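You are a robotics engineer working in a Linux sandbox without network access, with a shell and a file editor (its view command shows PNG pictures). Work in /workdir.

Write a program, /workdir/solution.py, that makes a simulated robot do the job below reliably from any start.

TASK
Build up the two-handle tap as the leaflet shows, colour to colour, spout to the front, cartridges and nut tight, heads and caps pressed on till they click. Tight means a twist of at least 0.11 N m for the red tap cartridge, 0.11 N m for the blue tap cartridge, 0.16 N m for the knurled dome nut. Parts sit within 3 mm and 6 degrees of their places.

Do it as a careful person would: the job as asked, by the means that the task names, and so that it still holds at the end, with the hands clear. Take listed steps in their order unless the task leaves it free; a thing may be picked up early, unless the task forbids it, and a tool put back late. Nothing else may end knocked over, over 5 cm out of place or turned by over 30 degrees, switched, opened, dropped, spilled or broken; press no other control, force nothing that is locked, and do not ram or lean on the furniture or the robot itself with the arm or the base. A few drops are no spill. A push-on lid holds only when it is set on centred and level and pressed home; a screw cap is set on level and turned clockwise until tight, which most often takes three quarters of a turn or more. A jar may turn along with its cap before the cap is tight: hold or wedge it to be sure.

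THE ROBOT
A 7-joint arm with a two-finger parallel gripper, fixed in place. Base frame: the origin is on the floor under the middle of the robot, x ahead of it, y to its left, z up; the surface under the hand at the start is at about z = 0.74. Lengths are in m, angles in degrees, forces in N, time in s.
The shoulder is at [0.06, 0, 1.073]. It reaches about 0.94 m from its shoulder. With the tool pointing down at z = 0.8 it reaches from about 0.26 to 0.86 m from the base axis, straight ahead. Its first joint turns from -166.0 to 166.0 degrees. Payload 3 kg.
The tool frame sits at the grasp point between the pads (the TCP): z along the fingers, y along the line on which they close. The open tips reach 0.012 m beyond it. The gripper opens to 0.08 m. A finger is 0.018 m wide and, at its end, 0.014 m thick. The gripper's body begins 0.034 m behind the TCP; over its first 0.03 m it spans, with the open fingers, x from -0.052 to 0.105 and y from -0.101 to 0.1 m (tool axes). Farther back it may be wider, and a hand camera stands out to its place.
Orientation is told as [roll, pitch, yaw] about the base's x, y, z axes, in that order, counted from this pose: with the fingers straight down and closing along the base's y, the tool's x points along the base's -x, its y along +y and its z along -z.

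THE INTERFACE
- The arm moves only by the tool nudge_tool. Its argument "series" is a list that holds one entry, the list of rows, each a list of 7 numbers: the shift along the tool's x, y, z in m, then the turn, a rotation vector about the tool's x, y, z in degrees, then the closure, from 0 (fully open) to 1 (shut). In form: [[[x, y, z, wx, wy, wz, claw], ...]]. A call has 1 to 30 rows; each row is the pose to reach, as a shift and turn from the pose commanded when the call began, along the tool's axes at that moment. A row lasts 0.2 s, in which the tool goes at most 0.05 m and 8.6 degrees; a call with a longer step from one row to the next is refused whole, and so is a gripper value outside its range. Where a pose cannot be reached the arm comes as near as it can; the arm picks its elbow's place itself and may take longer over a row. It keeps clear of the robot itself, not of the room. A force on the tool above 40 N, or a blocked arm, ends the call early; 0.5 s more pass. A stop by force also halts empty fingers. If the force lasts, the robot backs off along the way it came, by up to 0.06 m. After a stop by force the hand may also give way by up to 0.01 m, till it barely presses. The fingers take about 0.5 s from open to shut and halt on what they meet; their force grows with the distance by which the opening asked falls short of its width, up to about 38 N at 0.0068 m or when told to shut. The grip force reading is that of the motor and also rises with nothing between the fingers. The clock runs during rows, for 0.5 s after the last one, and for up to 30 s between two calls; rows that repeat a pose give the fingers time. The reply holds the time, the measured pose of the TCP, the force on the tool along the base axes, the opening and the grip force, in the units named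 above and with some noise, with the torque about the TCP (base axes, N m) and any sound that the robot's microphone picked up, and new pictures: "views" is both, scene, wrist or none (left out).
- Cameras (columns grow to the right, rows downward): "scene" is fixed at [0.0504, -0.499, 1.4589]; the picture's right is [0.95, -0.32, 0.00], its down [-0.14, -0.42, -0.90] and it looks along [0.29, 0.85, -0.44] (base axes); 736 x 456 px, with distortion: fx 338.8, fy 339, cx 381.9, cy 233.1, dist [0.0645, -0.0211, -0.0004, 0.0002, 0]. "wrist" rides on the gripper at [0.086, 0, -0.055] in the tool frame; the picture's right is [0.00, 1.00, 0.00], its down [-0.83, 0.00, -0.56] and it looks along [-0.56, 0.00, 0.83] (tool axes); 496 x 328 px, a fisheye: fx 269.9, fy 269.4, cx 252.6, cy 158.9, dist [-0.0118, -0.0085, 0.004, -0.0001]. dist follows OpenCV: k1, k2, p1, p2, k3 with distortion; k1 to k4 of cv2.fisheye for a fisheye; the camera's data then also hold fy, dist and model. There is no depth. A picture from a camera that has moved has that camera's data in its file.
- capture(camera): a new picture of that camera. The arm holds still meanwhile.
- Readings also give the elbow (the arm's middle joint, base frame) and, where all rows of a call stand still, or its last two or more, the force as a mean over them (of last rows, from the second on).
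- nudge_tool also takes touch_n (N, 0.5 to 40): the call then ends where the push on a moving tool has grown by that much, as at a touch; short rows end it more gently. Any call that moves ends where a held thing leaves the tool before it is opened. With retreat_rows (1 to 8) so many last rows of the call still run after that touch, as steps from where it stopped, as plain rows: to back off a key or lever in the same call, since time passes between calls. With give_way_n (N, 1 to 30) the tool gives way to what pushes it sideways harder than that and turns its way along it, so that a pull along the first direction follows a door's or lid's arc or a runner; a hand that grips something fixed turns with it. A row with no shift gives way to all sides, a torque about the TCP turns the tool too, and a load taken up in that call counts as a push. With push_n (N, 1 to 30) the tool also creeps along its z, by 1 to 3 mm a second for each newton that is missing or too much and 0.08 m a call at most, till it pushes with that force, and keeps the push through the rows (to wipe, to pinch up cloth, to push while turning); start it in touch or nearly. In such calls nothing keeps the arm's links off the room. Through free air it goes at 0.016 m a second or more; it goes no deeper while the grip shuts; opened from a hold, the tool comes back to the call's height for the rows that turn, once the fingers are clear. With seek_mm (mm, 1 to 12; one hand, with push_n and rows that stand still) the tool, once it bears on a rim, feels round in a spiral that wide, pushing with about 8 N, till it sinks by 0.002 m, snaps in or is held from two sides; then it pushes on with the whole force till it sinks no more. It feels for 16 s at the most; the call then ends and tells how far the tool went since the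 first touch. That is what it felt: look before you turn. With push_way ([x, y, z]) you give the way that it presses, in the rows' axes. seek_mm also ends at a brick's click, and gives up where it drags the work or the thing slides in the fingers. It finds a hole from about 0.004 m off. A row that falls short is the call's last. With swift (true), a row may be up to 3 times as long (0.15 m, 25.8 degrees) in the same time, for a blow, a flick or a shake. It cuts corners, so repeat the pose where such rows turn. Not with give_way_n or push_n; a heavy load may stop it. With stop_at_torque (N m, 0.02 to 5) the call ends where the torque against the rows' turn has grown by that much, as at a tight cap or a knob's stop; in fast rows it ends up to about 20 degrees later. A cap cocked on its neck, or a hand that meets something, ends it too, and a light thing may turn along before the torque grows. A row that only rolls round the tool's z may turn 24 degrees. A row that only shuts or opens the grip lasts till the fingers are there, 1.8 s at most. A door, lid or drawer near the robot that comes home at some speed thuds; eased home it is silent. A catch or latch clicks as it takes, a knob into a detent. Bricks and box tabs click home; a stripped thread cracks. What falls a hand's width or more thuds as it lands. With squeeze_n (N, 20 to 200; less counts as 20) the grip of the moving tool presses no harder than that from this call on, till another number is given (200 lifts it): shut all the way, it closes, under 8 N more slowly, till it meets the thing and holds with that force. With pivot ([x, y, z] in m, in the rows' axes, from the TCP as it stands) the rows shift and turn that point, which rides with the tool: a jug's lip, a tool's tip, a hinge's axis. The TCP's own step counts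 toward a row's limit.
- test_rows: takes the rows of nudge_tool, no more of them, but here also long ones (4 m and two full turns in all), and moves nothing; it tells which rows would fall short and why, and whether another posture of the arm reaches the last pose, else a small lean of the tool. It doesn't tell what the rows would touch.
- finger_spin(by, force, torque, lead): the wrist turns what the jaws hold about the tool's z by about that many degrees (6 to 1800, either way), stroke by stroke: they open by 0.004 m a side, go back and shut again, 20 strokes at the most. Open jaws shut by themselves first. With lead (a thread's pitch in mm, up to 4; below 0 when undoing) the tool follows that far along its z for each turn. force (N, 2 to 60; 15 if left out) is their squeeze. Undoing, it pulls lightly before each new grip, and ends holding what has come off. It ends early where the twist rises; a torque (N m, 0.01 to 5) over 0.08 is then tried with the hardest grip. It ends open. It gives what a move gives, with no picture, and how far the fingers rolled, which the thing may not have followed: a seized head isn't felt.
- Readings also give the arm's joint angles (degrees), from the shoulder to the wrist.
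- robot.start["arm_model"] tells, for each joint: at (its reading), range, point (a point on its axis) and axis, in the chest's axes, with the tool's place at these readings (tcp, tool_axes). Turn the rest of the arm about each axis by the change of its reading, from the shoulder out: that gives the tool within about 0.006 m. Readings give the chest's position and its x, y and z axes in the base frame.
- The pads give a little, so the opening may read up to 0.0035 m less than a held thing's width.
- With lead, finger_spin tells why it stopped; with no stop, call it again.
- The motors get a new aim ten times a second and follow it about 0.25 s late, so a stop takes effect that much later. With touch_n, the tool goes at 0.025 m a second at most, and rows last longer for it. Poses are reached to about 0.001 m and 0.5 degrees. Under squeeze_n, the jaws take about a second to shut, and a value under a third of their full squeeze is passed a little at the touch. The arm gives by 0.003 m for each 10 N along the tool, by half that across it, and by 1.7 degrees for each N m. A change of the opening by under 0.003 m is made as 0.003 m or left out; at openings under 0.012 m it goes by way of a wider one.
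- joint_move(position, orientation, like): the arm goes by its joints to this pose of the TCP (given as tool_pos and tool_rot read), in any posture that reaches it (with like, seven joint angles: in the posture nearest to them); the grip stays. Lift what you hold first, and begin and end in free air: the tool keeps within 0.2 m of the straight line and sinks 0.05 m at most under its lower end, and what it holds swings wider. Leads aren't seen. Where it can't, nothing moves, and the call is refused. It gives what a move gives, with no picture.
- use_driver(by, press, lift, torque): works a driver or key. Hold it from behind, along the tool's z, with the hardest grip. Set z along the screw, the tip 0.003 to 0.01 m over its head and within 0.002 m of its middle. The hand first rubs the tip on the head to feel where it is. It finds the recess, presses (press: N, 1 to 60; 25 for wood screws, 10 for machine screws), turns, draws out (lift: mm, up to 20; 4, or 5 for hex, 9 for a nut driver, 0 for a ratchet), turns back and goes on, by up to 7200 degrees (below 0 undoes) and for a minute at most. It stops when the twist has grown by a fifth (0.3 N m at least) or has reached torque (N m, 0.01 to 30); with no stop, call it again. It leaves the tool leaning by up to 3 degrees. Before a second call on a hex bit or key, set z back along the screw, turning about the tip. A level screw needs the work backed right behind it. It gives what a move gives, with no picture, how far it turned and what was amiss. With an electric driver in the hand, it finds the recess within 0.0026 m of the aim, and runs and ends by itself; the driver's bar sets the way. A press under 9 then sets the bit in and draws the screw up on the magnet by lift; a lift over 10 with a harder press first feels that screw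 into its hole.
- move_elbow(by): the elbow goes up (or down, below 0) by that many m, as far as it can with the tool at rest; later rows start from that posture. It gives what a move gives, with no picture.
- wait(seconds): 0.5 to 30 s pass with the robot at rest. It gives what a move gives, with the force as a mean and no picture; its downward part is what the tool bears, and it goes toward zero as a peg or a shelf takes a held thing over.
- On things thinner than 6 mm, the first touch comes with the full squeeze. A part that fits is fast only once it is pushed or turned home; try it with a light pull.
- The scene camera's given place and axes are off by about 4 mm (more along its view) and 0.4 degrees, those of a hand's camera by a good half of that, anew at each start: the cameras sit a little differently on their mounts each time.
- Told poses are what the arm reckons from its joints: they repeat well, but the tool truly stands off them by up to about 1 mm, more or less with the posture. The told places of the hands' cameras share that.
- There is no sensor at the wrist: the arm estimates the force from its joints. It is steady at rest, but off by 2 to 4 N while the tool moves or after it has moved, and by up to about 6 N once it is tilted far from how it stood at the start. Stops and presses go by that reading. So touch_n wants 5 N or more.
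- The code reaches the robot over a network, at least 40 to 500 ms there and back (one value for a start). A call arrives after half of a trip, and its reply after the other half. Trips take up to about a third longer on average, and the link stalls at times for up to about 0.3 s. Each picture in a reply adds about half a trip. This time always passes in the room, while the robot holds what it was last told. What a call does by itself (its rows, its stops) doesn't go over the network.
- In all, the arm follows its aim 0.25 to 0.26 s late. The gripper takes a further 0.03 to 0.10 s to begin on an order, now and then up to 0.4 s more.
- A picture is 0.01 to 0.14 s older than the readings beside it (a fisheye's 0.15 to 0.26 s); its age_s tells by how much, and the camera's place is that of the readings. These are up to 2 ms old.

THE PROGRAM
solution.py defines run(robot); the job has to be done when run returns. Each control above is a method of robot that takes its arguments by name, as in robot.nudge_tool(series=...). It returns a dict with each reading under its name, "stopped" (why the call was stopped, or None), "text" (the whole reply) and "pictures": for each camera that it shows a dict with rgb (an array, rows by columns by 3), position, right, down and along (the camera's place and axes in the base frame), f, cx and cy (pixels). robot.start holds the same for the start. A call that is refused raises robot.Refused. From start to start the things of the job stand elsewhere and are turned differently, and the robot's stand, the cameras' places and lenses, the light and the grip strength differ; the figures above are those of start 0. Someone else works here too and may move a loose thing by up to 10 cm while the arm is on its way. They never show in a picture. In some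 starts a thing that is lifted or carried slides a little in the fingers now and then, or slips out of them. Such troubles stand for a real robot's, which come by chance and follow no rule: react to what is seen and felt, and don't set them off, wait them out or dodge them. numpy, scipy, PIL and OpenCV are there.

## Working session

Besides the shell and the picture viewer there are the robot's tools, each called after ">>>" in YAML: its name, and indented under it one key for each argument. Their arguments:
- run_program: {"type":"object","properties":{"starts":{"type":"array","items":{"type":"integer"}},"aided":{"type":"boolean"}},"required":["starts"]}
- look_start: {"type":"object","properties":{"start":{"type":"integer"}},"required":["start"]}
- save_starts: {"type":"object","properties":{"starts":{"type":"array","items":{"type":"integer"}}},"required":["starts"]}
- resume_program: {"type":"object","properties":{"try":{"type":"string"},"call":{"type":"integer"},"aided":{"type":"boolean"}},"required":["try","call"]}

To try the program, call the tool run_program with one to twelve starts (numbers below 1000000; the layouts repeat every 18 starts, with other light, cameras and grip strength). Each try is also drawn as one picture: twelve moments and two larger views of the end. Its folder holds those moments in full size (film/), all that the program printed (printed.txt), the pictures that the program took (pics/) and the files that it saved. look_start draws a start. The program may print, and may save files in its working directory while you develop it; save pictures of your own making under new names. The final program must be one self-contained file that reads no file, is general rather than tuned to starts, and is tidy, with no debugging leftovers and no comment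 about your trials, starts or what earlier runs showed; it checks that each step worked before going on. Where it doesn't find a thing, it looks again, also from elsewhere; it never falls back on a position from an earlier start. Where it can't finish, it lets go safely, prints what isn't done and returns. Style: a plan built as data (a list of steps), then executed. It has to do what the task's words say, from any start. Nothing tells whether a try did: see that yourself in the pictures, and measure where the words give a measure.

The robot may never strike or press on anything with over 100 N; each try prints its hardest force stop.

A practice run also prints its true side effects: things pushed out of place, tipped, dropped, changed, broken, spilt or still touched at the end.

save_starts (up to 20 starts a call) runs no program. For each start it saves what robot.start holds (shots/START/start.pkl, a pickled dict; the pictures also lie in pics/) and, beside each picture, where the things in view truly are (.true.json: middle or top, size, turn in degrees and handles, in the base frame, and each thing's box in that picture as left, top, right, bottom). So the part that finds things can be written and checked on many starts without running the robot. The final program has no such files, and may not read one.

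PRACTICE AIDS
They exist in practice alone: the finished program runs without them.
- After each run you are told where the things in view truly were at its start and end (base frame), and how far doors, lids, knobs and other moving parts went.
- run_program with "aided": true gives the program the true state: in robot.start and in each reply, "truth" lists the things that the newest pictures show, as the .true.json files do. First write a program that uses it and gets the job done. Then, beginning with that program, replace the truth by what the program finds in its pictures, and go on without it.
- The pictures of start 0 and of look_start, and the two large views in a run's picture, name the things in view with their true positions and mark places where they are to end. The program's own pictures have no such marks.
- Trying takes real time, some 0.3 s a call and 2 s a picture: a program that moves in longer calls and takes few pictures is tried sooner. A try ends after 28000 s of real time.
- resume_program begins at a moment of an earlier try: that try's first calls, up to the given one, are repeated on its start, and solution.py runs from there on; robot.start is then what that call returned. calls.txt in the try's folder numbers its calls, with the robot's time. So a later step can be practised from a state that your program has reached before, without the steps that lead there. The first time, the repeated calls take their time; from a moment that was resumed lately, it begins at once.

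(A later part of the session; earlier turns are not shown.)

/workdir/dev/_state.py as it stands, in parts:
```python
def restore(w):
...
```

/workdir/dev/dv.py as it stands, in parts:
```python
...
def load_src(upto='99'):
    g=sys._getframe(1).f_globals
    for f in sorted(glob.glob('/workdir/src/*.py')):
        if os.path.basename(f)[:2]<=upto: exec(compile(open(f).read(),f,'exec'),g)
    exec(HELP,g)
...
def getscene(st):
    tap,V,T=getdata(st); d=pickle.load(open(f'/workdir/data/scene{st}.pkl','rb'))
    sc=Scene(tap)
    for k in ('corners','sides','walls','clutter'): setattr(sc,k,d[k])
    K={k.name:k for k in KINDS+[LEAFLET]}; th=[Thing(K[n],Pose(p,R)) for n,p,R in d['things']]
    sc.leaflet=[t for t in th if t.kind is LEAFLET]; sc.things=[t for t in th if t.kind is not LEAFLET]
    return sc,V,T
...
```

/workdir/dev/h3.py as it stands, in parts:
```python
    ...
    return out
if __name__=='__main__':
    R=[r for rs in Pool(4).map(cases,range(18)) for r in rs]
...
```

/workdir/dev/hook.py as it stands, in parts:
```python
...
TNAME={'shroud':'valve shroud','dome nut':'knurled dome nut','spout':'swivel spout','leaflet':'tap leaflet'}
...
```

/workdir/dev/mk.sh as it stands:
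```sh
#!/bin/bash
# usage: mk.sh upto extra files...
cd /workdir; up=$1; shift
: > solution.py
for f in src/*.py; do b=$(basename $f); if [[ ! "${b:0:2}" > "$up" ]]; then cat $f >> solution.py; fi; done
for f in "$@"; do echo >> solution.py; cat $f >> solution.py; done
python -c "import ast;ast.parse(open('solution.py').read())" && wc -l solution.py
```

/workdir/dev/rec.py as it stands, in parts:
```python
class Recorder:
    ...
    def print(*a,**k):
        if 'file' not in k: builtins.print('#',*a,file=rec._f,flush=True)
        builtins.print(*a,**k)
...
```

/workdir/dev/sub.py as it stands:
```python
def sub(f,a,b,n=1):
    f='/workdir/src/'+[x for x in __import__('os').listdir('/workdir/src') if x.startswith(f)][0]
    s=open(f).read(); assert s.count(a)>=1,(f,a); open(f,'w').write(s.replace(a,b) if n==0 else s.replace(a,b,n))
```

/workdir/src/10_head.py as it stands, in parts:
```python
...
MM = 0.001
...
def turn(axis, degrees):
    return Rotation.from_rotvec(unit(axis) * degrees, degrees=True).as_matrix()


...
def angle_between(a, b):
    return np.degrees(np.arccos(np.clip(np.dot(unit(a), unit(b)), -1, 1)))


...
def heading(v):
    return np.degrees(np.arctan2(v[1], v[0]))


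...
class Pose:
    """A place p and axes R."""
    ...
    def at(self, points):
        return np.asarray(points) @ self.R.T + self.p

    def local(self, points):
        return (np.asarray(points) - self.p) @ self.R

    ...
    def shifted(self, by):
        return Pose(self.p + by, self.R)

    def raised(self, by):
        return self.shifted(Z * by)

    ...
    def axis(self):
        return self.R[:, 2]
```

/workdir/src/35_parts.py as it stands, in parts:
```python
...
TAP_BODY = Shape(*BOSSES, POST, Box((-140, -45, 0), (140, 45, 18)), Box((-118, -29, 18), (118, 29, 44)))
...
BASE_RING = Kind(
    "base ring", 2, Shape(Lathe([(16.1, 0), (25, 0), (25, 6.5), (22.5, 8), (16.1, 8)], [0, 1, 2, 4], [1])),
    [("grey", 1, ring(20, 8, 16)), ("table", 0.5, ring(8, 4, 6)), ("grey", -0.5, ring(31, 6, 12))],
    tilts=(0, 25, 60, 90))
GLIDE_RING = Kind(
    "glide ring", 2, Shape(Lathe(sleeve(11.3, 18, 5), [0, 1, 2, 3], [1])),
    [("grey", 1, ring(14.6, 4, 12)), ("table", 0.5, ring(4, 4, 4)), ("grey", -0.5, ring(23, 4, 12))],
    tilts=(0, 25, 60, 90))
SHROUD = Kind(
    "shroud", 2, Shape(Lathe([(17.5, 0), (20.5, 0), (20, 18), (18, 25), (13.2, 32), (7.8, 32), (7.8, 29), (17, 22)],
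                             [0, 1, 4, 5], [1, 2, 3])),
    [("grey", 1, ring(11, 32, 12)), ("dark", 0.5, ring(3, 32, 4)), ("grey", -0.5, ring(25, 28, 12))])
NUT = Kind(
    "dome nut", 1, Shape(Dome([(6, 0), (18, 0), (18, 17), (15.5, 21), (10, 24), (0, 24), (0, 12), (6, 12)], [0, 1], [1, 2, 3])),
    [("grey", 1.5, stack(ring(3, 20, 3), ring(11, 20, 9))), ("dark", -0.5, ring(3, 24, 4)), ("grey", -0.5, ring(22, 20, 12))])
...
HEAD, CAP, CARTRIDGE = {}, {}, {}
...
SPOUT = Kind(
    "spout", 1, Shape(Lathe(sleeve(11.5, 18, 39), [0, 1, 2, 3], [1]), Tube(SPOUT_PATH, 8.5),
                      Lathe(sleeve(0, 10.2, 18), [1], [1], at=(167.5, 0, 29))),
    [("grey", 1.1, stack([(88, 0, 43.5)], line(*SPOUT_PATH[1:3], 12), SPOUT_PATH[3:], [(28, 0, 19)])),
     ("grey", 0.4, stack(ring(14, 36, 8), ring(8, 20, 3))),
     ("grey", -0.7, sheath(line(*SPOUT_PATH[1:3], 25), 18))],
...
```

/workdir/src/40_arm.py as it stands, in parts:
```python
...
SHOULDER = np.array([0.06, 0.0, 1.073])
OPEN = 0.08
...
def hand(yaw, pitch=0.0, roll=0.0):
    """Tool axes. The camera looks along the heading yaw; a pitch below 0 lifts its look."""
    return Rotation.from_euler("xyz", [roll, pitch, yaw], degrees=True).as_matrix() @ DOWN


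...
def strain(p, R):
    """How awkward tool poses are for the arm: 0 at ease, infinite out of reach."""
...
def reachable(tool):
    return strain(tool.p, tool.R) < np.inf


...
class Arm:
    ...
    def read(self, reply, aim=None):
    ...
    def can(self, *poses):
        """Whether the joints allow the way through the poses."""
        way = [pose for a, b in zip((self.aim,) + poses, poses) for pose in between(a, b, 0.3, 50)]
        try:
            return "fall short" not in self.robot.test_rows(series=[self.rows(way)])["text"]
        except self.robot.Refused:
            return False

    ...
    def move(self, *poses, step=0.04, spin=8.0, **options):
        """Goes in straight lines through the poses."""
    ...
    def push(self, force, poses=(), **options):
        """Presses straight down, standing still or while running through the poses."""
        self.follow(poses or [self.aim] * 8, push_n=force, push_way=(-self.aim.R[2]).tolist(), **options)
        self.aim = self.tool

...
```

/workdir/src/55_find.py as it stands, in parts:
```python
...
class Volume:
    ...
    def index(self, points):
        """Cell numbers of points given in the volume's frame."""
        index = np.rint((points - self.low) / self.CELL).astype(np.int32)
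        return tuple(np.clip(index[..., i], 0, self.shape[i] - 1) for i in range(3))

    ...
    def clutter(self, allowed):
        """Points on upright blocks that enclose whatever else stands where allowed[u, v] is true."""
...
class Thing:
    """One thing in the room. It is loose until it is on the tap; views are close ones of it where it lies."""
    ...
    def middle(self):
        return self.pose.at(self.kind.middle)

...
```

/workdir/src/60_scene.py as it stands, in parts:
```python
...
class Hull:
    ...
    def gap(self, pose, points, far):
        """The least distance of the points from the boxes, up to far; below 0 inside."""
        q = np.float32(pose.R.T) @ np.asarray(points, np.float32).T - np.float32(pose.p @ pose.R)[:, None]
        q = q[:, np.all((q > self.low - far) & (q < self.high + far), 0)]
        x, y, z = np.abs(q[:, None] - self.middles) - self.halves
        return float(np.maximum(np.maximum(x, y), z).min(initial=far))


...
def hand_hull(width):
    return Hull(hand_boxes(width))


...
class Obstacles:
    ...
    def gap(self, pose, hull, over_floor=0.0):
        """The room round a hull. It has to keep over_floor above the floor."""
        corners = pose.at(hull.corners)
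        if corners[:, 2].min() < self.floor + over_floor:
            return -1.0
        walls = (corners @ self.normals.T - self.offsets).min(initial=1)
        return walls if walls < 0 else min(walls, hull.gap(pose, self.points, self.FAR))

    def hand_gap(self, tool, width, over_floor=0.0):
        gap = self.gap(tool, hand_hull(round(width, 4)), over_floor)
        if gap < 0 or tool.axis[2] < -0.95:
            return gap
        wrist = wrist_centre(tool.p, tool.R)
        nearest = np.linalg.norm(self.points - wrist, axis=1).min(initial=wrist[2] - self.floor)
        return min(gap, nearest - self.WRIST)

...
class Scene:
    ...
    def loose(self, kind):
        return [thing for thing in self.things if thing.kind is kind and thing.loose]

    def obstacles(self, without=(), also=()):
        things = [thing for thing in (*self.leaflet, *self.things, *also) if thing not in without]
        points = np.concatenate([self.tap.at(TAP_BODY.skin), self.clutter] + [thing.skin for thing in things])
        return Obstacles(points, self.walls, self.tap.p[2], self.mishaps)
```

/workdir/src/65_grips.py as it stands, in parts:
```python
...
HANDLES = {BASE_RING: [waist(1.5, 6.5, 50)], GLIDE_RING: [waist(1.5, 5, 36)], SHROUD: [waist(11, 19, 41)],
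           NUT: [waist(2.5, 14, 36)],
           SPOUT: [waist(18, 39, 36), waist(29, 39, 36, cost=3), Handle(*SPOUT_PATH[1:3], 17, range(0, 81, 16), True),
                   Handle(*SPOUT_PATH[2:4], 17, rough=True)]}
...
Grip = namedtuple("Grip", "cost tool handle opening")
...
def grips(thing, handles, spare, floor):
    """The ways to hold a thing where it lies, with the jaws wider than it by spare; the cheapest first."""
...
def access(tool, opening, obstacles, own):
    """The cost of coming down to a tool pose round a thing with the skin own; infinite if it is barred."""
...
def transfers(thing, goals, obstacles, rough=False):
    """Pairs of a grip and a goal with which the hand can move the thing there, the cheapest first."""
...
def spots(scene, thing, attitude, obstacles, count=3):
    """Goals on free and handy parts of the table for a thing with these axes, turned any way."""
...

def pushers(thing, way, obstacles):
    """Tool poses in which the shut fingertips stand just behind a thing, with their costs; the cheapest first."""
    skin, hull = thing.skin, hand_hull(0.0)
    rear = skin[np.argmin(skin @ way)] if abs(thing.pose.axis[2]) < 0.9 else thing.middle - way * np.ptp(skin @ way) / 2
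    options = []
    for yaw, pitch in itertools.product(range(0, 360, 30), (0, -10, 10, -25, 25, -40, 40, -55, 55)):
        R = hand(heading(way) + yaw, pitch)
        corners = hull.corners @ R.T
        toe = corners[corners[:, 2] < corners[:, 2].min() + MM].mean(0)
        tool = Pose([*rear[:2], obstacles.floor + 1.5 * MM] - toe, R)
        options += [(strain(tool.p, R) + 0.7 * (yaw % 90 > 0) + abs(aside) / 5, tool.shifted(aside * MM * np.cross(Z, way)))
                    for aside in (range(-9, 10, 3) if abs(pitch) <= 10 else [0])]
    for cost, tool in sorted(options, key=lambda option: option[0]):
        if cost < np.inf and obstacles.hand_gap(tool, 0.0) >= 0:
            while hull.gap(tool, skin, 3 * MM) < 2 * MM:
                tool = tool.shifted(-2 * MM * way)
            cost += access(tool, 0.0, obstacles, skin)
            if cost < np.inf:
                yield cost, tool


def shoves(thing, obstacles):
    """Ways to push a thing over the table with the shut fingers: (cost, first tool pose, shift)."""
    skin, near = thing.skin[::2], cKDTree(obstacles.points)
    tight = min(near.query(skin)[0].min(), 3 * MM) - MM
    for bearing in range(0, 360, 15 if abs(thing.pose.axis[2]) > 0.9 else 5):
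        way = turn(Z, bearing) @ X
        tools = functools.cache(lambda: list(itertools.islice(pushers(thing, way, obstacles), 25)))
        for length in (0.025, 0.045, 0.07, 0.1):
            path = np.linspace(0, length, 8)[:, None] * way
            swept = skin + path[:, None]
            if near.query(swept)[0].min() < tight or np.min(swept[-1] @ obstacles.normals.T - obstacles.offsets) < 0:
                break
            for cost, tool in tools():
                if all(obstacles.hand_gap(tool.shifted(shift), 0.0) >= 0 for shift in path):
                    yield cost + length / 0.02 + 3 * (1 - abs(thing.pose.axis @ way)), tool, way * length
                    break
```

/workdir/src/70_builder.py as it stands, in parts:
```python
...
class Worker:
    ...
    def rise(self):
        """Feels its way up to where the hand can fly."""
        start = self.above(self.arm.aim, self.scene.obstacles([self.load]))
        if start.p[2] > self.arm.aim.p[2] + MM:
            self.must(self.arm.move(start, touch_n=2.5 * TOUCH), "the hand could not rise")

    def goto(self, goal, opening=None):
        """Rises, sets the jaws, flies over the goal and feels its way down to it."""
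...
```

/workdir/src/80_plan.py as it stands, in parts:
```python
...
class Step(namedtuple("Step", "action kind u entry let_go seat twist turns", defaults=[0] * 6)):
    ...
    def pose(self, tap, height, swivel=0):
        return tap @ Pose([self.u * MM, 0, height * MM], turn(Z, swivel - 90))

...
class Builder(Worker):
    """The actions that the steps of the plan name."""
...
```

```bash
cd /workdir; python - <<'E'
p='/workdir/src/65_grips.py'; s=open(p).read()
i=s.index('def pushers(')
s=s[:i]+'''def pushers(thing, way, obstacles):
    """Ways to set a fingertip just behind a thing, with the jaws shut or open; the cheapest first."""
    skin, options = thing.skin, []
    upright = abs(thing.pose.axis[2]) > 0.9
    rear = thing.middle - way * np.ptp(skin @ way) / 2 if upright else skin[np.argmin(skin @ way)]
    for yaw, pitch, (opening, roll) in itertools.product(
            range(0, 360, 15), (0, -10, 10, -20, 20, -30, 30, -42, 42, -55, 55),
            ((0.0, 0), (0.0, -18), (0.0, 18), (OPEN, -1.5), (OPEN, 1.5), (OPEN, -18), (OPEN, 18))):
        R = hand(heading(way) + yaw, pitch, roll)
        corners = hand_hull(opening).corners @ R.T
        toe = corners[corners[:, 2] < corners[:, 2].min() + MM].mean(0)
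        tool = Pose([*rear[:2], obstacles.floor + 1.5 * MM] - toe, R)
        cost = strain(tool.p, R) + 0.7 * (yaw % 90 > 0) + abs(roll) / 20
        options += [Grip(cost + abs(aside) / 5, tool.shifted(aside * MM * np.cross(Z, way)), None, opening)
                    for aside in ([0] if upright or roll else range(-9, 10, 3)) if cost < np.inf]
    for cost, tool, _, opening in sorted(options, key=lambda option: option.cost):
        if obstacles.hand_gap(tool, opening) >= 0:
            for back in np.arange(0, 0.03, 2 * MM):
                if hand_hull(opening).gap(tool.shifted(-back * way), skin, 3 * MM) >= 2 * MM:
                    cost += access(tool.shifted(-back * way), opening, obstacles, skin)
                    if cost < np.inf:
                        yield Grip(cost, tool.shifted(-back * way), None, opening)
                    break


def shoves(thing, obstacles):
    """Ways to push a thing over the table with a fingertip: the hand's start and its shift."""
    skin, near = thing.skin[::2], cKDTree(obstacles.points)
    tight = min(near.query(skin)[0].min(), 3 * MM) - MM
    for bearing in range(0, 360, 15 if abs(thing.pose.axis[2]) > 0.9 else 5):
        way = turn(Z, bearing) @ X
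        starts = functools.cache(lambda: list(itertools.islice(pushers(thing, way, obstacles), 25)))
        for length in (0.025, 0.045, 0.07, 0.1):
            path = np.linspace(0, length, 8)[:, None] * way
            swept = skin + path[:, None]
            if near.query(swept)[0].min() < tight or np.min(swept[-1] @ obstacles.normals.T - obstacles.offsets) < 0:
                break
            for start in starts():
                if all(obstacles.hand_gap(start.tool.shifted(shift), start.opening) >= 0 for shift in path):
                    yield start._replace(cost=start.cost + length / 0.02 + 3 * (1 - abs(thing.pose.axis @ way))), way * length
                    break
'''
open(p,'w').write(s)
E
cd dev; python - <<'E'
from sub import sub
sub('60','[0.97, 0.97, 1]','[0.95, 0.92, 1]')
E
cat > h7.py <<'E'
# hard places for moved things, earlier parts removed
from dv import *
load_src()
from multiprocessing import Pool
ORDER=[BASE_RING,CARTRIDGE['blue'],CARTRIDGE['red'],SHROUD,GLIDE_RING,SPOUT,NUT,HEAD['red'],HEAD['blue'],CAP['red'],CAP['blue']]
def valid(sc,t):
    sk=t.skin
    if min(((sk-p)@n).min() for p,n in sc.sides)<0.008: return False
    others=np.concatenate([sc.tap.at(TAP_BODY.skin),sc.clutter]+[o.skin for o in sc.things+sc.leaflet if o is not t])
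    return cKDTree(others[:,:2]).query(np.concatenate([sk[:,:2],[t.middle[:2]]]))[0].min()>0.012
def scene_for(st,i):
    sc,V,T=getscene(st); t=sc.things[i]
    keep=np.min([(sc.clutter-p)@n for p,n in sc.sides],0)>0.022; sc.clutter=sc.clutter[keep]
    sc.things=[o for o in sc.things if o.kind not in ORDER or ORDER.index(o.kind)>=ORDER.index(t.kind)]
    return sc,t
def cases(st):
    rng=np.random.default_rng(st); out=[]
    for i,t in enumerate(getscene(st)[0].things):
        if not t.kind.round or t.kind in CARTRIDGE.values(): continue
        sc,t=scene_for(st,i); p0=t.pose; n=0; back=sc.tap.local(p0.p)[1]>0.06 and sc.tap.local(p0.p)[0]<0
        for _ in range(300):
            a=rng.uniform(0,2*np.pi); d=rng.uniform(0.04,0.1)
            t.pose=p0.shifted(d*np.array([np.cos(a),np.sin(a),0]))
            if valid(sc,t):
                ob=sc.obstacles([t]); own=t.skin
                ok=next((g for sp in (0.01,0.005) for g in grips(t,HANDLES[t.kind],sp,ob.floor) if access(g.tool,g.opening,ob,own)<np.inf),None)
                out.append((st,i,t.kind.name,t.pose.p,sc.tap.local(t.pose.p),ok is not None,back))
                n+=1
                if n==(20 if back else 5): break
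    return out
def one(r):
    st,i,name,p,loc,ok,back=r
    sc,t=scene_for(st,i); t.pose=Pose(p); ob=sc.obstacles([t]); t0=time.time()
    goals=spots(sc,t,np.eye(3),ob)
    sh=sorted(shoves(t,ob),key=lambda s:s[0].cost); t1=time.time()
    lf=sc.tap.local(sc.leaflet[0].skin)[:,0].min()
    head=f'{st} {name} {loc[:2]*1e3} leaf{(lf-loc[0])*1e3:.0f} r{np.linalg.norm((p-SHOULDER)[:2]):.2f} n{len(sh)}'
    for k,(g,shift) in enumerate(sh):
        if next(transfers(Thing(t.kind,t.pose.shifted(shift)),goals,ob,True),None):
            return f'{head} k{k} c{g.cost:.1f} open{g.opening} lean{angle_between(g.tool.axis,-Z):.0f} shift{(shift@sc.tap.R)[:2]*1e3} t{t1-t0:.0f}/{time.time()-t1:.0f}'
    return f'{head} FAIL t{t1-t0:.0f}/{time.time()-t1:.0f}'
if __name__=='__main__':
    P=Pool(2)
    R=[r for rs in P.map(cases,range(18)) for r in rs]
    pickle.dump(R,open('h7.pkl','wb'))
    for b in (True,False): print('back',b,sum(r[6]==b for r in R),sum(r[6]==b and not r[5] for r in R))
    for l in P.imap(one,[r for r in R if not r[5]]): print(l,flush=True)
E
time OMP_NUM_THREADS=1 timeout 560 python h7.py
```

```text
back True 280 55
back False 920 1
1 base ring [-436.67  109.59] leaf228 r0.74 n8 FAIL t6/2
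4 shroud [-217.39  208.02] leaf42 r0.74 n13 FAIL t6/6
4 shroud [-233.36  218.91] leaf58 r0.75 n15 FAIL t6/6
6 base ring [-226.97  217.49] leaf41 r0.79 n8 FAIL t5/1
6 base ring [-271.43  220.03] leaf86 r0.79 n15 FAIL t5/2
6 base ring [-251.72  199.73] leaf66 r0.78 n35 k12 c6.5 open0.08 lean30 shift[  6.44 -24.16] t7/2
6 base ring [-254.05  212.38] leaf69 r0.79 n19 FAIL t6/2
6 base ring [-265.75  211.61] leaf80 r0.79 n22 k19 c8.6 open0.08 lean30 shift[ 31.77 -31.87] t6/3
8 base ring [-252.26  200.96] leaf70 r0.83 n41 k7 c6.1 open0.08 lean30 shift[ -0.01 -25.  ] t6/1
10 shroud [-267.65  229.96] leaf62 r0.86 n6 FAIL t4/0
10 shroud [-287.06  204.7 ] leaf81 r0.83 n27 k15 c7.5 open0.08 lean20 shift[-21.64  12.52] t7/2
10 shroud [-248.56  200.01] leaf42 r0.83 n18 FAIL t6/2
11 shroud [-239.26  153.06] leaf46 r0.88 n3 FAIL t5/0
11 shroud [-264.73  188.36] leaf72 r0.91 n0 FAIL t4/0
11 shroud [-342.07   93.75] leaf149 r0.82 n21 FAIL t7/3
11 shroud [-289.79  200.45] leaf97 r0.93 n0 FAIL t4/0
11 shroud [-356.52  155.66] leaf163 r0.88 n2 FAIL t5/0
11 shroud [-253.3  160.4] leaf60 r0.89 n0 FAIL t5/0
11 shroud [-350.29  163.93] leaf157 r0.89 n6 FAIL t5/0
11 shroud [-348.38  178.43] leaf155 r0.91 n0 FAIL t4/0
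11 shroud [-244.25  169.7 ] leaf51 r0.90 n0 FAIL t4/0
11 shroud [-331.27  123.61] leaf138 r0.85 n22 FAIL t5/1
11 shroud [-263.23  160.97] leaf70 r0.89 n2 FAIL t4/0
11 shroud [-379.76  139.44] leaf187 r0.87 n0 FAIL t4/0
11 shroud [-251.85  168.29] leaf59 r0.89 n0 FAIL t4/0
11 shroud [-234.95  189.62] leaf42 r0.92 n0 FAIL t4/0
12 shroud [-278.81  203.54] leaf76 r0.74 n31 k16 c7.5 open0.08 lean20 shift[-17.64  17.71] t7/8
13 shroud [-244.68  200.48] leaf38 r0.78 n17 FAIL t6/5
13 shroud [-260.14  210.11] leaf53 r0.79 n15 FAIL t6/4
13 shroud [-240.    206.72] leaf33 r0.78 n9 FAIL t6/3
13 shroud [-259.3   222.39] leaf52 r0.80 n15 FAIL t5/3
14 base ring [-316.99  217.68] leaf100 r0.86 n20 k9 c7.9 open0.08 lean30 shift[-25.    0.1] t5/0
14 base ring [-273.41  209.51] leaf56 r0.84 n15 FAIL t5/1
14 base ring [-311.71  219.8 ] leaf95 r0.86 n18 FAIL t5/0
14 base ring [-258.85  212.96] leaf42 r0.85 n8 FAIL t4/0
15 base ring [-238.66  209.28] leaf45 r0.89 n0 FAIL t4/0
15 base ring [-237.47  194.04] leaf44 r0.88 n0 FAIL t4/0
15 base ring [-233.28  173.71] leaf40 r0.86 n6 FAIL t5/0
15 base ring [-282.4  181.6] leaf89 r0.86 n19 k17 c9.9 open0.08 lean35 shift[25.   -0.07] t5/0
15 base ring [-329.97  193.96] leaf137 r0.88 n16 FAIL t4/0
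15 base ring [-242.41  194.52] leaf49 r0.88 n1 FAIL t4/0
15 base ring [-309.3   189.84] leaf116 r0.87 n19 FAIL t4/0
15 base ring [-279.4   207.47] leaf86 r0.89 n7 FAIL t4/0
15 base ring [-241.76  189.36] leaf49 r0.87 n1 FAIL t4/0
15 shroud [-358.64  198.97] leaf165 r0.89 n17 FAIL t4/0
15 shroud [-383.51   96.03] leaf190 r0.79 n5 FAIL t4/1
15 shroud [-384.56  122.85] leaf191 r0.81 n18 k9 c8.2 open0.08 lean10 shift[25.   -0.07] t5/2
16 glide ring [ 397.35 -102.64] leaf-602 r0.74 n26 k3 c6.8 open0.08 lean30 shift[ -6.44 -24.16] t4/0
16 base ring [-271.86  189.26] leaf68 r0.65 n42 k8 c5.6 open0.08 lean10 shift[ 21.66 -12.48] t7/2
16 base ring [-289.23  228.9 ] leaf85 r0.70 n9 FAIL t3/2
17 base ring [-270.58  175.77] leaf35 r0.85 n4 FAIL t5/0
17 base ring [-293.04  174.04] leaf58 r0.85 n12 FAIL t5/0
17 base ring [-296.9   188.96] leaf62 r0.86 n5 FAIL t4/0
17 base ring [-316.66  181.6 ] leaf81 r0.86 n17 k8 c7.7 open0.08 lean30 shift[ 21.62 -12.55] t4/0
17 base ring [-298.76  216.76] leaf63 r0.89 n1 FAIL t4/0
17 base ring [-306.11  184.06] leaf71 r0.86 n10 FAIL t4/0
real	3m6.598s
user	6m5.435s
sys	0m0.846s
```

```bash
cd /workdir; grep -n ">> lay" runs/042_start6/trace.txt | head -1; grep -B3 -m1 ">> lay" runs/042_start6/trace.txt | cut -c1-80; python dev/state.py 042_start6 66; cat > dev/e8.py <<'E'
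def where(b,kind,near):
    r=b.arm.robot.capture(camera="wrist"); tr=r["truth"]; tr=tr["things"] if isinstance(tr,dict) else tr
    c=[t for t in tr if t['name']==TNAME.get(kind.name,kind.name)]
    if not c: return np.zeros(3),-1
    t=min(c,key=lambda t:np.linalg.norm(np.array(t['centre'])-near)); return np.array(t['centre']),t['tilt']
def run(robot):
    b=restore(Builder(robot)); arm=b.arm; sc=b.scene
    jobs=[(BASE_RING,20,8,30,0),(BASE_RING,20,8,45,15),(GLIDE_RING,14.5,5,30,0),(SHROUD,10,32,30,0),(SHROUD,0,32,30,20),(SHROUD,-10,32,40,0),(NUT,0,24,30,0),(HEAD['red'],14,28,30,0),(CAP['blue'],0,14.5,30,0)]
    for kind,r,h,lean,roll in jobs:
        done=False
        for thing in sorted(sc.loose(kind),key=lambda t:-np.linalg.norm(t.middle-SHOULDER)):
            ob=sc.obstacles([thing]); near=cKDTree(ob.points)
            for da in (0,30,-30,60,-60,90,-90,180):
                out=heading(thing.middle-SHOULDER); way=-(turn(Z,out+da)@X)
                R=hand(out+da,-lean,roll); corners=hand_hull(0.0).corners@R.T
                toe=corners[corners[:,2]<corners[:,2].min()+MM].mean(0)
                tool=Pose(thing.pose.p+way*r*MM+Z*h*MM-toe,R)
                path=np.linspace(0,0.03,5)[:,None]*way
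                if near.query(thing.skin+path[:,None])[0].min()>0.004 and all(ob.hand_gap(tool.shifted(s),0.0)>0 and reachable(tool.shifted(s)) for s in path) and access(tool,0.0,ob,np.zeros((0,3)))<np.inf and arm.can(tool.raised(0.07),tool):
                    done=True; break
            if done: break
        if not done: print('skip',kind.name); continue
        b.goto(tool.raised(0.012),0.0)
        p0,t0=where(b,kind,thing.middle)
        arm.move(tool.raised(-0.004),step=2*MM,touch_n=6); z=arm.tool.p[2]-tool.p[2]; s0=arm.tool
        p1,t1=where(b,kind,thing.middle)
        arm.push(7,[arm.aim.shifted(way*d) for d in np.linspace(0,0.03,12)]); F=arm.force; st=arm.stopped; moved=arm.tool.p-s0.p
        arm.move(arm.aim.raised(0.02))
        p2,t2=where(b,kind,thing.middle+0.03*way)
        print(kind.name,'r',r,'lean',lean,roll,'touch z',round(z*1e3,1),'touch moved',(p1-p0)*1e3,t1,'hand',moved*1e3,'thing',(p2-p0)*1e3,'tilt',t2,'F',F,(st or '')[:60])
        thing.pose=Pose([*p2[:2],thing.pose.p[2]])
        b.rise()
E
dev/mk.sh 99 dev/hook.py dev/_state.py dev/e8.py dev/rec.py
```

```text
73:# >> lay base ring@-90 [79s]
67 nudge_tool series=1rows claw0.00 views=wrist t67.1 p[0.3498, 0.493, 0.9314] r
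# >> unwind [79s]
# >> unwind [79s]
# >> lay base ring@-90 [79s]
state from /unwind 23 []
2128 solution.py
```

```bash
cd /workdir; python dev/state.py 042_start6 67; dev/mk.sh 99 dev/hook.py dev/_state.py dev/e8.py dev/rec.py
```

```text
state from insert 67 ['base ring@-90', '']
2128 solution.py
```

>>> resume_program:
  try: "042_start6"
  call: 67
  aided: true

```text
start 6: the program ran to its end; ended at 187 s after 100 calls; force stops 0; side effects: none; picture: runs/044_start6/film.png
truly, at the start (base frame, m): base ring middle [0.156, 0.469, 0.744], turned 160.0 degrees; valve shroud middle [0.099, 0.387, 0.756], turned 111.0 degrees; base ring middle [0.083, 0.703, 0.744], turned 19.0 degrees; valve shroud middle [0.025, 0.386, 0.756], turned -62.0 degrees; glide ring middle [0.608, 0.362, 0.742], turned 96.0 degrees; glide ring middle [0.487, 0.465, 0.742], turned -142.0 degrees; swivel spout middle [0.596, 0.521, 0.794], turned -8.0 degrees; red tap cartridge middle [0.182, 0.589, 0.75], turned -120.0 degrees; red tap head middle [0.338, 0.371, 0.754], turned 163.0 degrees; red index cap middle [0.256, 0.418, 0.747], turned -29.0 degrees; blue tap cartridge middle [0.064, 0.568, 0.77], turned -9.0 degrees; blue tap head middle [0.195, 0.383, 0.754], turned -20.0 degrees; blue index cap middle [0.224, 0.483, 0.747], turned 5.0 degrees; knurled dome nut middle [0.419, 0.458, 0.752], turned -151.0 degrees; vent tube middle [-0.057, 0.542, 0.784], turned 0.0 degrees; vent tube middle [-0.123, 0.542, 0.784], turned 0.0 degrees
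truly, at the end (base frame, m): base ring middle [0.207, 0.443, 0.744], turned 160.0 degrees; valve shroud middle [0.102, 0.361, 0.756], turned 126.0 degrees; base ring middle [0.083, 0.703, 0.744], turned 19.0 degrees; valve shroud middle [0.022, 0.415, 0.756], turned -62.0 degrees; glide ring middle [0.584, 0.344, 0.742], turned 96.0 degrees; glide ring middle [0.487, 0.465, 0.742], turned -142.0 degrees; swivel spout middle [0.596, 0.521, 0.794], turned -8.0 degrees; red tap cartridge middle [0.182, 0.589, 0.75], turned -120.0 degrees; red tap head middle [0.337, 0.377, 0.754], turned 161.0 degrees; red index cap middle [0.256, 0.418, 0.747], turned -29.0 degrees; blue tap cartridge middle [0.064, 0.568, 0.77], turned -9.0 degrees; blue tap head middle [0.268, 0.361, 0.754], turned -21.0 degrees; blue index cap middle [0.224, 0.483, 0.747], turned 5.0 degrees; knurled dome nut middle [0.424, 0.446, 0.752], turned -151.0 degrees; spout rest middle [0.571, 0.517, 0.763], turned -4.0 degrees; valve block middle [0.094, 0.563, 0.748], turned -9.0 degrees
base ring r 20 lean 30 0 touch z 0.9 touch moved [0. 1. 0.] 0 hand [ 21.1 -18.8  -0.2] thing [ 22. -19.   0.] tilt 0 F [-4.3  0.6  8.4] 
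base ring r 20 lean 45 15 touch z -4.7 touch moved [0. 0. 0.] 0 hand [29.4 -7.3 -4.5] thing [29. -7.  0.] tilt 0 F [-2.3  1.2  5.8] 
glide ring r 14.5 lean 30 0 touch z 0.5 touch moved [1. 0. 0.] 0 hand [-24.1 -16.   -0.2] thing [-24. -18.   0.] tilt 0 F [ 1.8 -0.7  8.5] 
shroud r 10 lean 30 0 touch z 0.5 touch moved [1. 0. 0.] 0 hand [ 24.  -18.4  -5.3] thing [-10.   0.   0.] tilt 0 F [0.3 0.9 0.1] 
shroud r 0 lean 30 20 touch z -2.5 touch moved [0. 0. 0.] 0 hand [ 12.9 -26.4  -0.1] thing [ 13. -26.   0.] tilt 0 F [-1.4  1.   3.6] 
shroud r -10 lean 40 0 touch z -3.7 touch moved [0. 0. 0.] 0 hand [-3.1 30.7 -2.6] thing [-3. 29.  0.] tilt 0 F [ 1.8 -2.5  5.7] 
dome nut r 0 lean 30 0 touch z -0.0 touch moved [0. 0. 0.] 0 hand [ 10.4 -27.9  -4.1] thing [  5. -12.   0.] tilt 0 F [-0.7 -1.2  0.5] 
red head r 14 lean 30 0 touch z 0.1 touch moved [0. 0. 0.] 0 hand [ -3.4 -30.3  -9.6] thing [-1.  6.  0.] tilt 0 F [-0.3 -0.8  0.2] 
skip blue cap
```

```bash
cd /workdir; python - <<'E'
p='/workdir/src/65_grips.py'; s=open(p).read()
i=s.index('def pushers(')
s=s[:i]+'''def fingertips(thing, way, obstacles):
    """Tool poses from which the shut fingers can move a thing that way, with their costs; the cheapest first.

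    They press on top of an upright thing, on a ring's leading rim, and stand behind any other thing.
    """
    skin, corners, options = thing.skin, hand_hull(0.0).corners, []
    if thing.level:
        rim = thing.kind.size - 5 * MM if thing.kind in (BASE_RING, GLIDE_RING) else 0
        points, own = [[*(thing.middle + rim * way)[:2], skin[:, 2].max() - 4 * MM]], skin[:0]
    else:
        rear = np.array([*skin[np.argmin(skin @ way), :2], obstacles.floor + 1.5 * MM])
        points, own = [rear + aside * MM * np.cross(Z, way) for aside in (0, 3, -3, 6, -6, 9, -9)], skin
    for yaw, pitch, roll in itertools.product(range(0, 360, 15 if thing.level else 90), (0, 10, -10, -20, -30, -42, -55),
                                              (0, 18, -18) if thing.level else [0]):
        R = hand(heading(way) + yaw, pitch, roll)
        tips = corners[corners[:, 2] > -7 * MM] @ R.T
        toe = tips[tips[:, 2] < tips[:, 2].min() + MM].mean(0)
        toe += way * (not thing.level) * (np.max((tips - toe) @ way) + 3 * MM)
        options += [(strain(point - toe, R) + abs(roll) / 20 + k / 3, Pose(point - toe, R)) for k, point in enumerate(points)]
    for cost, tool in sorted(options, key=lambda option: option[0]):
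        cost += access(tool, 0.0, obstacles, own) if cost < np.inf else 0
        if cost < np.inf:
            yield cost, tool


def shoves(thing, obstacles):
    """Ways to slide a thing over the table with the shut fingers: (cost, first tool pose, shift)."""
    skin, near = thing.skin[::2], cKDTree(obstacles.points)
    tight = min(near.query(skin)[0].min(), 3 * MM) - MM
    for bearing in range(0, 360, 15 if thing.level else 5):
        way = turn(Z, bearing) @ X
        starts = functools.cache(lambda: list(itertools.islice(fingertips(thing, way, obstacles), 25)))
        for length in (0.025, 0.045, 0.07, 0.1):
            path = np.linspace(0, length, 8)[:, None] * way
            swept = skin + path[:, None]
            if near.query(swept)[0].min() < tight or np.min(swept[-1] @ obstacles.normals.T - obstacles.offsets) < 0:
                break
            for cost, tool in starts():
                if all(obstacles.hand_gap(tool.shifted(shift), 0.0) >= 0 for shift in path) and reachable(tool.shifted(path[-1])):
                    yield cost + length / 0.02 + 3 * (1 - abs(thing.pose.axis @ way)), tool, way * length
                    break
'''
open(p,'w').write(s)
E
cd dev; python - <<'E'
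from sub import sub
sub('55','''    def overlaps(self, other):''','''    @property
    def level(self):
        """Whether it is a round thing that stands on its foot or on its top."""
        return self.kind.round and abs(self.pose.axis[2]) > 0.99

    def overlaps(self, other):''')
E
sed -i 's/key=lambda s:s\[0\].cost/key=lambda s:s[0]/; s/for k,(g,shift) in/for k,(c,tool,shift) in/; s/c{g.cost:.1f} open{g.opening} lean{angle_between(g.tool.axis/c{c:.1f} lean{angle_between(tool.axis/' h7.py
time OMP_NUM_THREADS=1 timeout 570 python h7.py
```

```text
back True 280 55
back False 920 1
1 base ring [-436.67  109.59] leaf228 r0.74 n9 k0 c7.1 lean0 shift[21.62 12.55] t2/0
4 shroud [-217.39  208.02] leaf42 r0.74 n0 FAIL t2/0
4 shroud [-233.36  218.91] leaf58 r0.75 n0 FAIL t2/0
6 base ring [-226.97  217.49] leaf41 r0.79 n0 FAIL t2/0
6 base ring [-271.43  220.03] leaf86 r0.79 n22 k0 c5.2 lean10 shift[-21.67 -12.47] t2/0
6 base ring [-251.72  199.73] leaf66 r0.78 n23 k0 c6.0 lean30 shift[ -6.51 -24.14] t2/0
6 base ring [-254.05  212.38] leaf69 r0.79 n19 k1 c7.3 lean21 shift[-24.16  -6.44] t2/0
6 base ring [-265.75  211.61] leaf80 r0.79 n30 k0 c6.1 lean10 shift[-24.16  -6.44] t2/0
8 base ring [-252.26  200.96] leaf70 r0.83 n22 k0 c6.0 lean30 shift[-12.51 -21.65] t2/0
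10 shroud [-267.65  229.96] leaf62 r0.86 n0 FAIL t1/0
10 shroud [-287.06  204.7 ] leaf81 r0.83 n0 FAIL t2/0
10 shroud [-248.56  200.01] leaf42 r0.83 n0 FAIL t2/0
11 shroud [-239.26  153.06] leaf46 r0.88 n15 k1 c8.0 lean45 shift[-25.     0.02] t2/0
11 shroud [-264.73  188.36] leaf72 r0.91 n0 FAIL t1/0
11 shroud [-342.07   93.75] leaf149 r0.82 n31 k0 c7.3 lean35 shift[ -0.02 -25.  ] t3/0
11 shroud [-289.79  200.45] leaf97 r0.93 n0 FAIL t1/0
11 shroud [-356.52  155.66] leaf163 r0.88 n0 FAIL t1/0
11 shroud [-253.3  160.4] leaf60 r0.89 n0 FAIL t1/0
11 shroud [-350.29  163.93] leaf157 r0.89 n0 FAIL t1/0
11 shroud [-348.38  178.43] leaf155 r0.91 n0 FAIL t1/0
11 shroud [-244.25  169.7 ] leaf51 r0.90 n0 FAIL t1/0
11 shroud [-331.27  123.61] leaf138 r0.85 n11 k0 c7.1 lean27 shift[24.14 -6.49] t2/0
11 shroud [-263.23  160.97] leaf70 r0.89 n0 FAIL t1/0
11 shroud [-379.76  139.44] leaf187 r0.87 n0 FAIL t1/0
11 shroud [-251.85  168.29] leaf59 r0.89 n0 FAIL t1/0
11 shroud [-234.95  189.62] leaf42 r0.92 n0 FAIL t1/0
12 shroud [-278.81  203.54] leaf76 r0.74 n0 FAIL t2/0
13 shroud [-244.68  200.48] leaf38 r0.78 n0 FAIL t2/0
13 shroud [-260.14  210.11] leaf53 r0.79 n0 FAIL t2/0
13 shroud [-240.    206.72] leaf33 r0.78 n0 FAIL t2/0
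13 shroud [-259.3   222.39] leaf52 r0.80 n0 FAIL t2/0
14 base ring [-316.99  217.68] leaf100 r0.86 n11 k0 c5.7 lean20 shift[-12.58 -21.6 ] t2/0
14 base ring [-273.41  209.51] leaf56 r0.84 n1 FAIL t1/0
14 base ring [-311.71  219.8 ] leaf95 r0.86 n9 k0 c5.8 lean20 shift[-17.75 -17.61] t2/0
14 base ring [-258.85  212.96] leaf42 r0.85 n0 FAIL t1/0
15 base ring [-238.66  209.28] leaf45 r0.89 n0 FAIL t1/0
15 base ring [-237.47  194.04] leaf44 r0.88 n0 FAIL t1/0
15 base ring [-233.28  173.71] leaf40 r0.86 n5 k0 c7.4 lean18 shift[-17.73 -17.63] t2/0
15 base ring [-282.4  181.6] leaf89 r0.86 n11 k0 c6.6 lean20 shift[-17.73 -17.63] t2/0
15 base ring [-329.97  193.96] leaf137 r0.88 n4 k0 c7.1 lean27 shift[ -0.07 -25.  ] t1/0
15 base ring [-242.41  194.52] leaf49 r0.88 n0 FAIL t1/0
15 base ring [-309.3   189.84] leaf116 r0.87 n5 k0 c6.0 lean20 shift[ -0.07 -25.  ] t1/0
15 base ring [-279.4   207.47] leaf86 r0.89 n0 FAIL t1/0
15 base ring [-241.76  189.36] leaf49 r0.87 n0 FAIL t1/0
15 shroud [-358.64  198.97] leaf165 r0.89 n0 FAIL t1/0
15 shroud [-383.51   96.03] leaf190 r0.79 n17 k0 c8.8 lean42 shift[24.17  6.4 ] t2/0
15 shroud [-384.56  122.85] leaf191 r0.81 n18 k0 c8.9 lean18 shift[24.17  6.4 ] t2/0
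16 glide ring [ 397.35 -102.64] leaf-602 r0.74 n24 k0 c6.5 lean21 shift[-25.    -0.03] t2/0
16 base ring [-271.86  189.26] leaf68 r0.65 n27 k0 c6.2 lean30 shift[ 12.52 -21.64] t2/0
16 base ring [-289.23  228.9 ] leaf85 r0.70 n17 k0 c5.7 lean20 shift[-24.14  -6.5 ] t1/0
17 base ring [-270.58  175.77] leaf35 r0.85 n6 k0 c7.8 lean27 shift[-24.16  -6.41] t2/0
17 base ring [-293.04  174.04] leaf58 r0.85 n7 k0 c7.1 lean18 shift[-17.72 -17.64] t2/0
17 base ring [-296.9   188.96] leaf62 r0.86 n4 k0 c7.3 lean21 shift[ -6.53 -24.13] t2/0
17 base ring [-316.66  181.6 ] leaf81 r0.86 n7 k0 c7.1 lean18 shift[-12.55 -21.62] t2/0
17 base ring [-298.76  216.76] leaf63 r0.89 n0 FAIL t1/0
17 base ring [-306.11  184.06] leaf71 r0.86 n6 k0 c7.1 lean18 shift[ -0.06 -25.  ] t2/0
real	0m58.364s
user	1m52.995s
sys	0m0.757s
```

```bash
cd /workdir/dev; python - <<'E'
from sub import sub
sub('65','(0, 18, -18) if thing.level else [0]','(0, 18, -18, 30, -30, 40, -40) if thing.level else [0]')
E
cat > h8.py <<'E'
from h7 import *
R=pickle.load(open('h7.pkl','rb'))
extra=[(4,[i for i,t in enumerate(getscene(4)[0].things) if t.kind is SHROUD and getscene(4)[0].tap.local(t.pose.p)[1]>0.1][0],'shroud',getscene(4)[0].tap.at([-0.2588,0.2365,0]),np.array([-0.2588,0.2365,0]),False,True),
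(8,[i for i,t in enumerate(getscene(8)[0].things) if t.kind is BASE_RING and getscene(8)[0].tap.local(t.pose.p)[1]>0.1][0],'base ring',getscene(8)[0].tap.at([-0.2259,0.169,0]),np.array([-0.2259,0.169,0]),False,True)]
for l in Pool(2).imap(one,extra+[r for r in R if not r[5] and r[2]=='shroud']): print(l,flush=True)
E
time OMP_NUM_THREADS=1 timeout 570 python h8.py
```

```text
4 shroud [-258.8  236.5] leaf84 r0.77 n14 k0 c10.3 lean41 shift[-12.49 -21.66] t2/0
8 base ring [-225.9  169. ] leaf44 r0.80 n21 k0 c5.7 lean20 shift[ -6.48 -24.15] t4/0
4 shroud [-217.39  208.02] leaf42 r0.74 n0 FAIL t4/0
4 shroud [-233.36  218.91] leaf58 r0.75 n0 FAIL t4/0
10 shroud [-267.65  229.96] leaf62 r0.86 n0 FAIL t3/0
10 shroud [-287.06  204.7 ] leaf81 r0.83 n33 k0 c8.5 lean41 shift[ 12.48 -21.66] t4/0
10 shroud [-248.56  200.01] leaf42 r0.83 n0 FAIL t4/0
11 shroud [-239.26  153.06] leaf46 r0.88 n24 k1 c8.0 lean45 shift[-25.     0.02] t4/0
11 shroud [-264.73  188.36] leaf72 r0.91 n0 FAIL t3/0
11 shroud [-342.07   93.75] leaf149 r0.82 n46 k0 c7.3 lean35 shift[ -0.02 -25.  ] t6/0
11 shroud [-289.79  200.45] leaf97 r0.93 n0 FAIL t3/0
11 shroud [-356.52  155.66] leaf163 r0.88 n6 FAIL t4/0
11 shroud [-253.3  160.4] leaf60 r0.89 n4 FAIL t3/0
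11 shroud [-350.29  163.93] leaf157 r0.89 n0 FAIL t3/0
11 shroud [-348.38  178.43] leaf155 r0.91 n0 FAIL t3/0
11 shroud [-244.25  169.7 ] leaf51 r0.90 n0 FAIL t3/0
11 shroud [-331.27  123.61] leaf138 r0.85 n47 k0 c7.1 lean27 shift[24.14 -6.49] t6/0
11 shroud [-263.23  160.97] leaf70 r0.89 n2 FAIL t3/0
11 shroud [-379.76  139.44] leaf187 r0.87 n11 k7 c12.6 lean31 shift[ 67.6  -18.17] t4/1
11 shroud [-251.85  168.29] leaf59 r0.89 n0 FAIL t3/0
11 shroud [-234.95  189.62] leaf42 r0.92 n0 FAIL t3/0
12 shroud [-278.81  203.54] leaf76 r0.74 n35 k0 c8.5 lean30 shift[-25.     0.05] t4/1
13 shroud [-244.68  200.48] leaf38 r0.78 n0 FAIL t4/0
13 shroud [-260.14  210.11] leaf53 r0.79 n0 FAIL t4/0
13 shroud [-240.    206.72] leaf33 r0.78 n0 FAIL t4/0
13 shroud [-259.3   222.39] leaf52 r0.80 n0 FAIL t3/0
15 shroud [-358.64  198.97] leaf165 r0.89 n10 k1 c8.4 lean50 shift[24.13 -6.54] t3/0
15 shroud [-383.51   96.03] leaf190 r0.79 n20 k0 c8.8 lean42 shift[24.17  6.4 ] t4/0
15 shroud [-384.56  122.85] leaf191 r0.81 n45 k0 c8.7 lean41 shift[ 12.44 -21.69] t5/0
real	0m56.935s
user	1m50.122s
sys	0m0.193s
```

```bash
cd /workdir; grep -n ">> \(take\|stage\|put_down\|clear_front\)\|Trying\|HELD red tap head" runs/042_start6/trace.txt | sed -n '1,60p' | cut -c1-110 | grep -i -A2 -B2 "head" | head -50; grep -B14 "Trying again, as the fingers missed the red head" runs/042_start6/trace.txt | sed 's/nudge_tool series=//; s/ j\[.*\]//' | cut -c1-170
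```

```text
503:# >> take dome nut grip(c0.3 w36 lean0 roll0) [597s]
516:# >> put_down  [608s]
527:# >> stage red head red head@-90   [625s]
529:# >> take red head grip(c0.2 w44 lean0 roll0) [627s]
543:# >> put_down  [638s]
545:# HELD red tap head [ 0.24 -0.09 -1.51] 0
548:# HELD red tap head [-0.18 -0.32 -1.11] 0
579:# >> take spout grip(c0.9 w36 lean15 roll-1) [674s]
622:# >> take glide ring grip(c1.4 w36 lean0 roll0) [727s]
654:# >> take dome nut grip(c0.5 w36 lean0 roll0) [755s]
753:# >> take red head grip(c0.2 w44 lean0 roll0) [955s]
767:# Trying again, as the fingers missed the red head.
825:# >> take red head grip(c1.6 w44 lean30 roll0) [1012s]
839:# HELD red tap head [-0.56 -0.5  -1.31] 0
842:# HELD red tap head [-0.4  -0.14 -0.71] 0
864:# >> take blue head grip(c0.2 w44 lean0 roll0) [1064s]
907:# Trying again, as the blue head is not on the tap.
999:# >> take blue head grip(c1.2 w44 lean15 roll0) [1179s]
1012:# >> put_down  [1189s]
1057:# >> take blue head grip(c-4.8 w44 lean36 roll0) [1230s]
1117:# >> take blue head grip(c0.2 w44 lean0 roll0) [1286s]
1157:# >> take red cap grip(c0.9 w22 lean0 roll0) [1340s]
1195:# >> take blue cap grip(c0.7 w22 lean0 roll0) [1394s]
# >> take red head grip(c0.2 w44 lean0 roll0) [955s]
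573 1rows claw0.69 touch_n=20.0 t839.4 p[0.35, 0.4326, 0.8941] r[-0.1, 0.0, 90.0] F[-0.1, 0.5, -1.6] Tz0.03 w0.0248 
574 1rows claw0.33 t840.3 p[0.35, 0.4326, 0.8943] r[-0.1, 0.0, 90.0] F[0.0, 0.6, -1.5] Tz0.03 w0.0538
575 test_rows series=4rows claw0.33  every row is in reach
576 10rows claw0.33 t843.0 p[0.0366, 0.4843, 0.8478] r[0.3, 0.2, 138.9] F[2.1, 0.5, -0.1] Tz0.02 w0.0538 
577 1rows claw0.33 views=wrist t843.8 p[0.0362, 0.4839, 0.8478] r[0.3, 0.1, 138.8] F[2.4, -0.2, -0.4] Tz-0.05 w0.0538 pic 62
  refine red head n1 fit 0.51 d[0.77 0.45 0.  ] turn 0.0
578 test_rows series=2rows claw0.33  every row is in reach
579 2rows claw0.33 t844.9 p[0.0704, 0.454, 0.823] r[0.2, 0.0, 138.8] F[0.6, -0.9, -1.1] Tz0.01 w0.0538 
580 1rows claw0.33 views=wrist t845.7 p[0.07, 0.4543, 0.8232] r[0.3, 0.1, 138.8] F[0.5, -1.0, -1.2] Tz0.02 w0.0538 pic 63
  refine red head n2 fit 0.27 d[0. 0. 0.] turn 0.0
581 5rows claw0.33 touch_n=8 t849.1 p[0.0708, 0.4553, 0.7636] r[0.2, 0.1, 138.8] F[1.5, 0.2, -1.3] Tz0.12 w0.0538 
582 3rows claw0.33 touch_n=8 t850.3 p[0.0704, 0.4552, 0.7579] r[0.3, 0.2, 138.9] F[0.7, 0.9, -1.9] Tz0.04 w0.0538 
583 1rows claw1.00 squeeze_n=22 t852.7 p[0.0705, 0.4547, 0.758] r[-0.2, 0.2, 138.8] F[-0.2, 0.3, -0.8] Tz0.06 w0.0
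# Trying again, as the fingers missed the red head.
```

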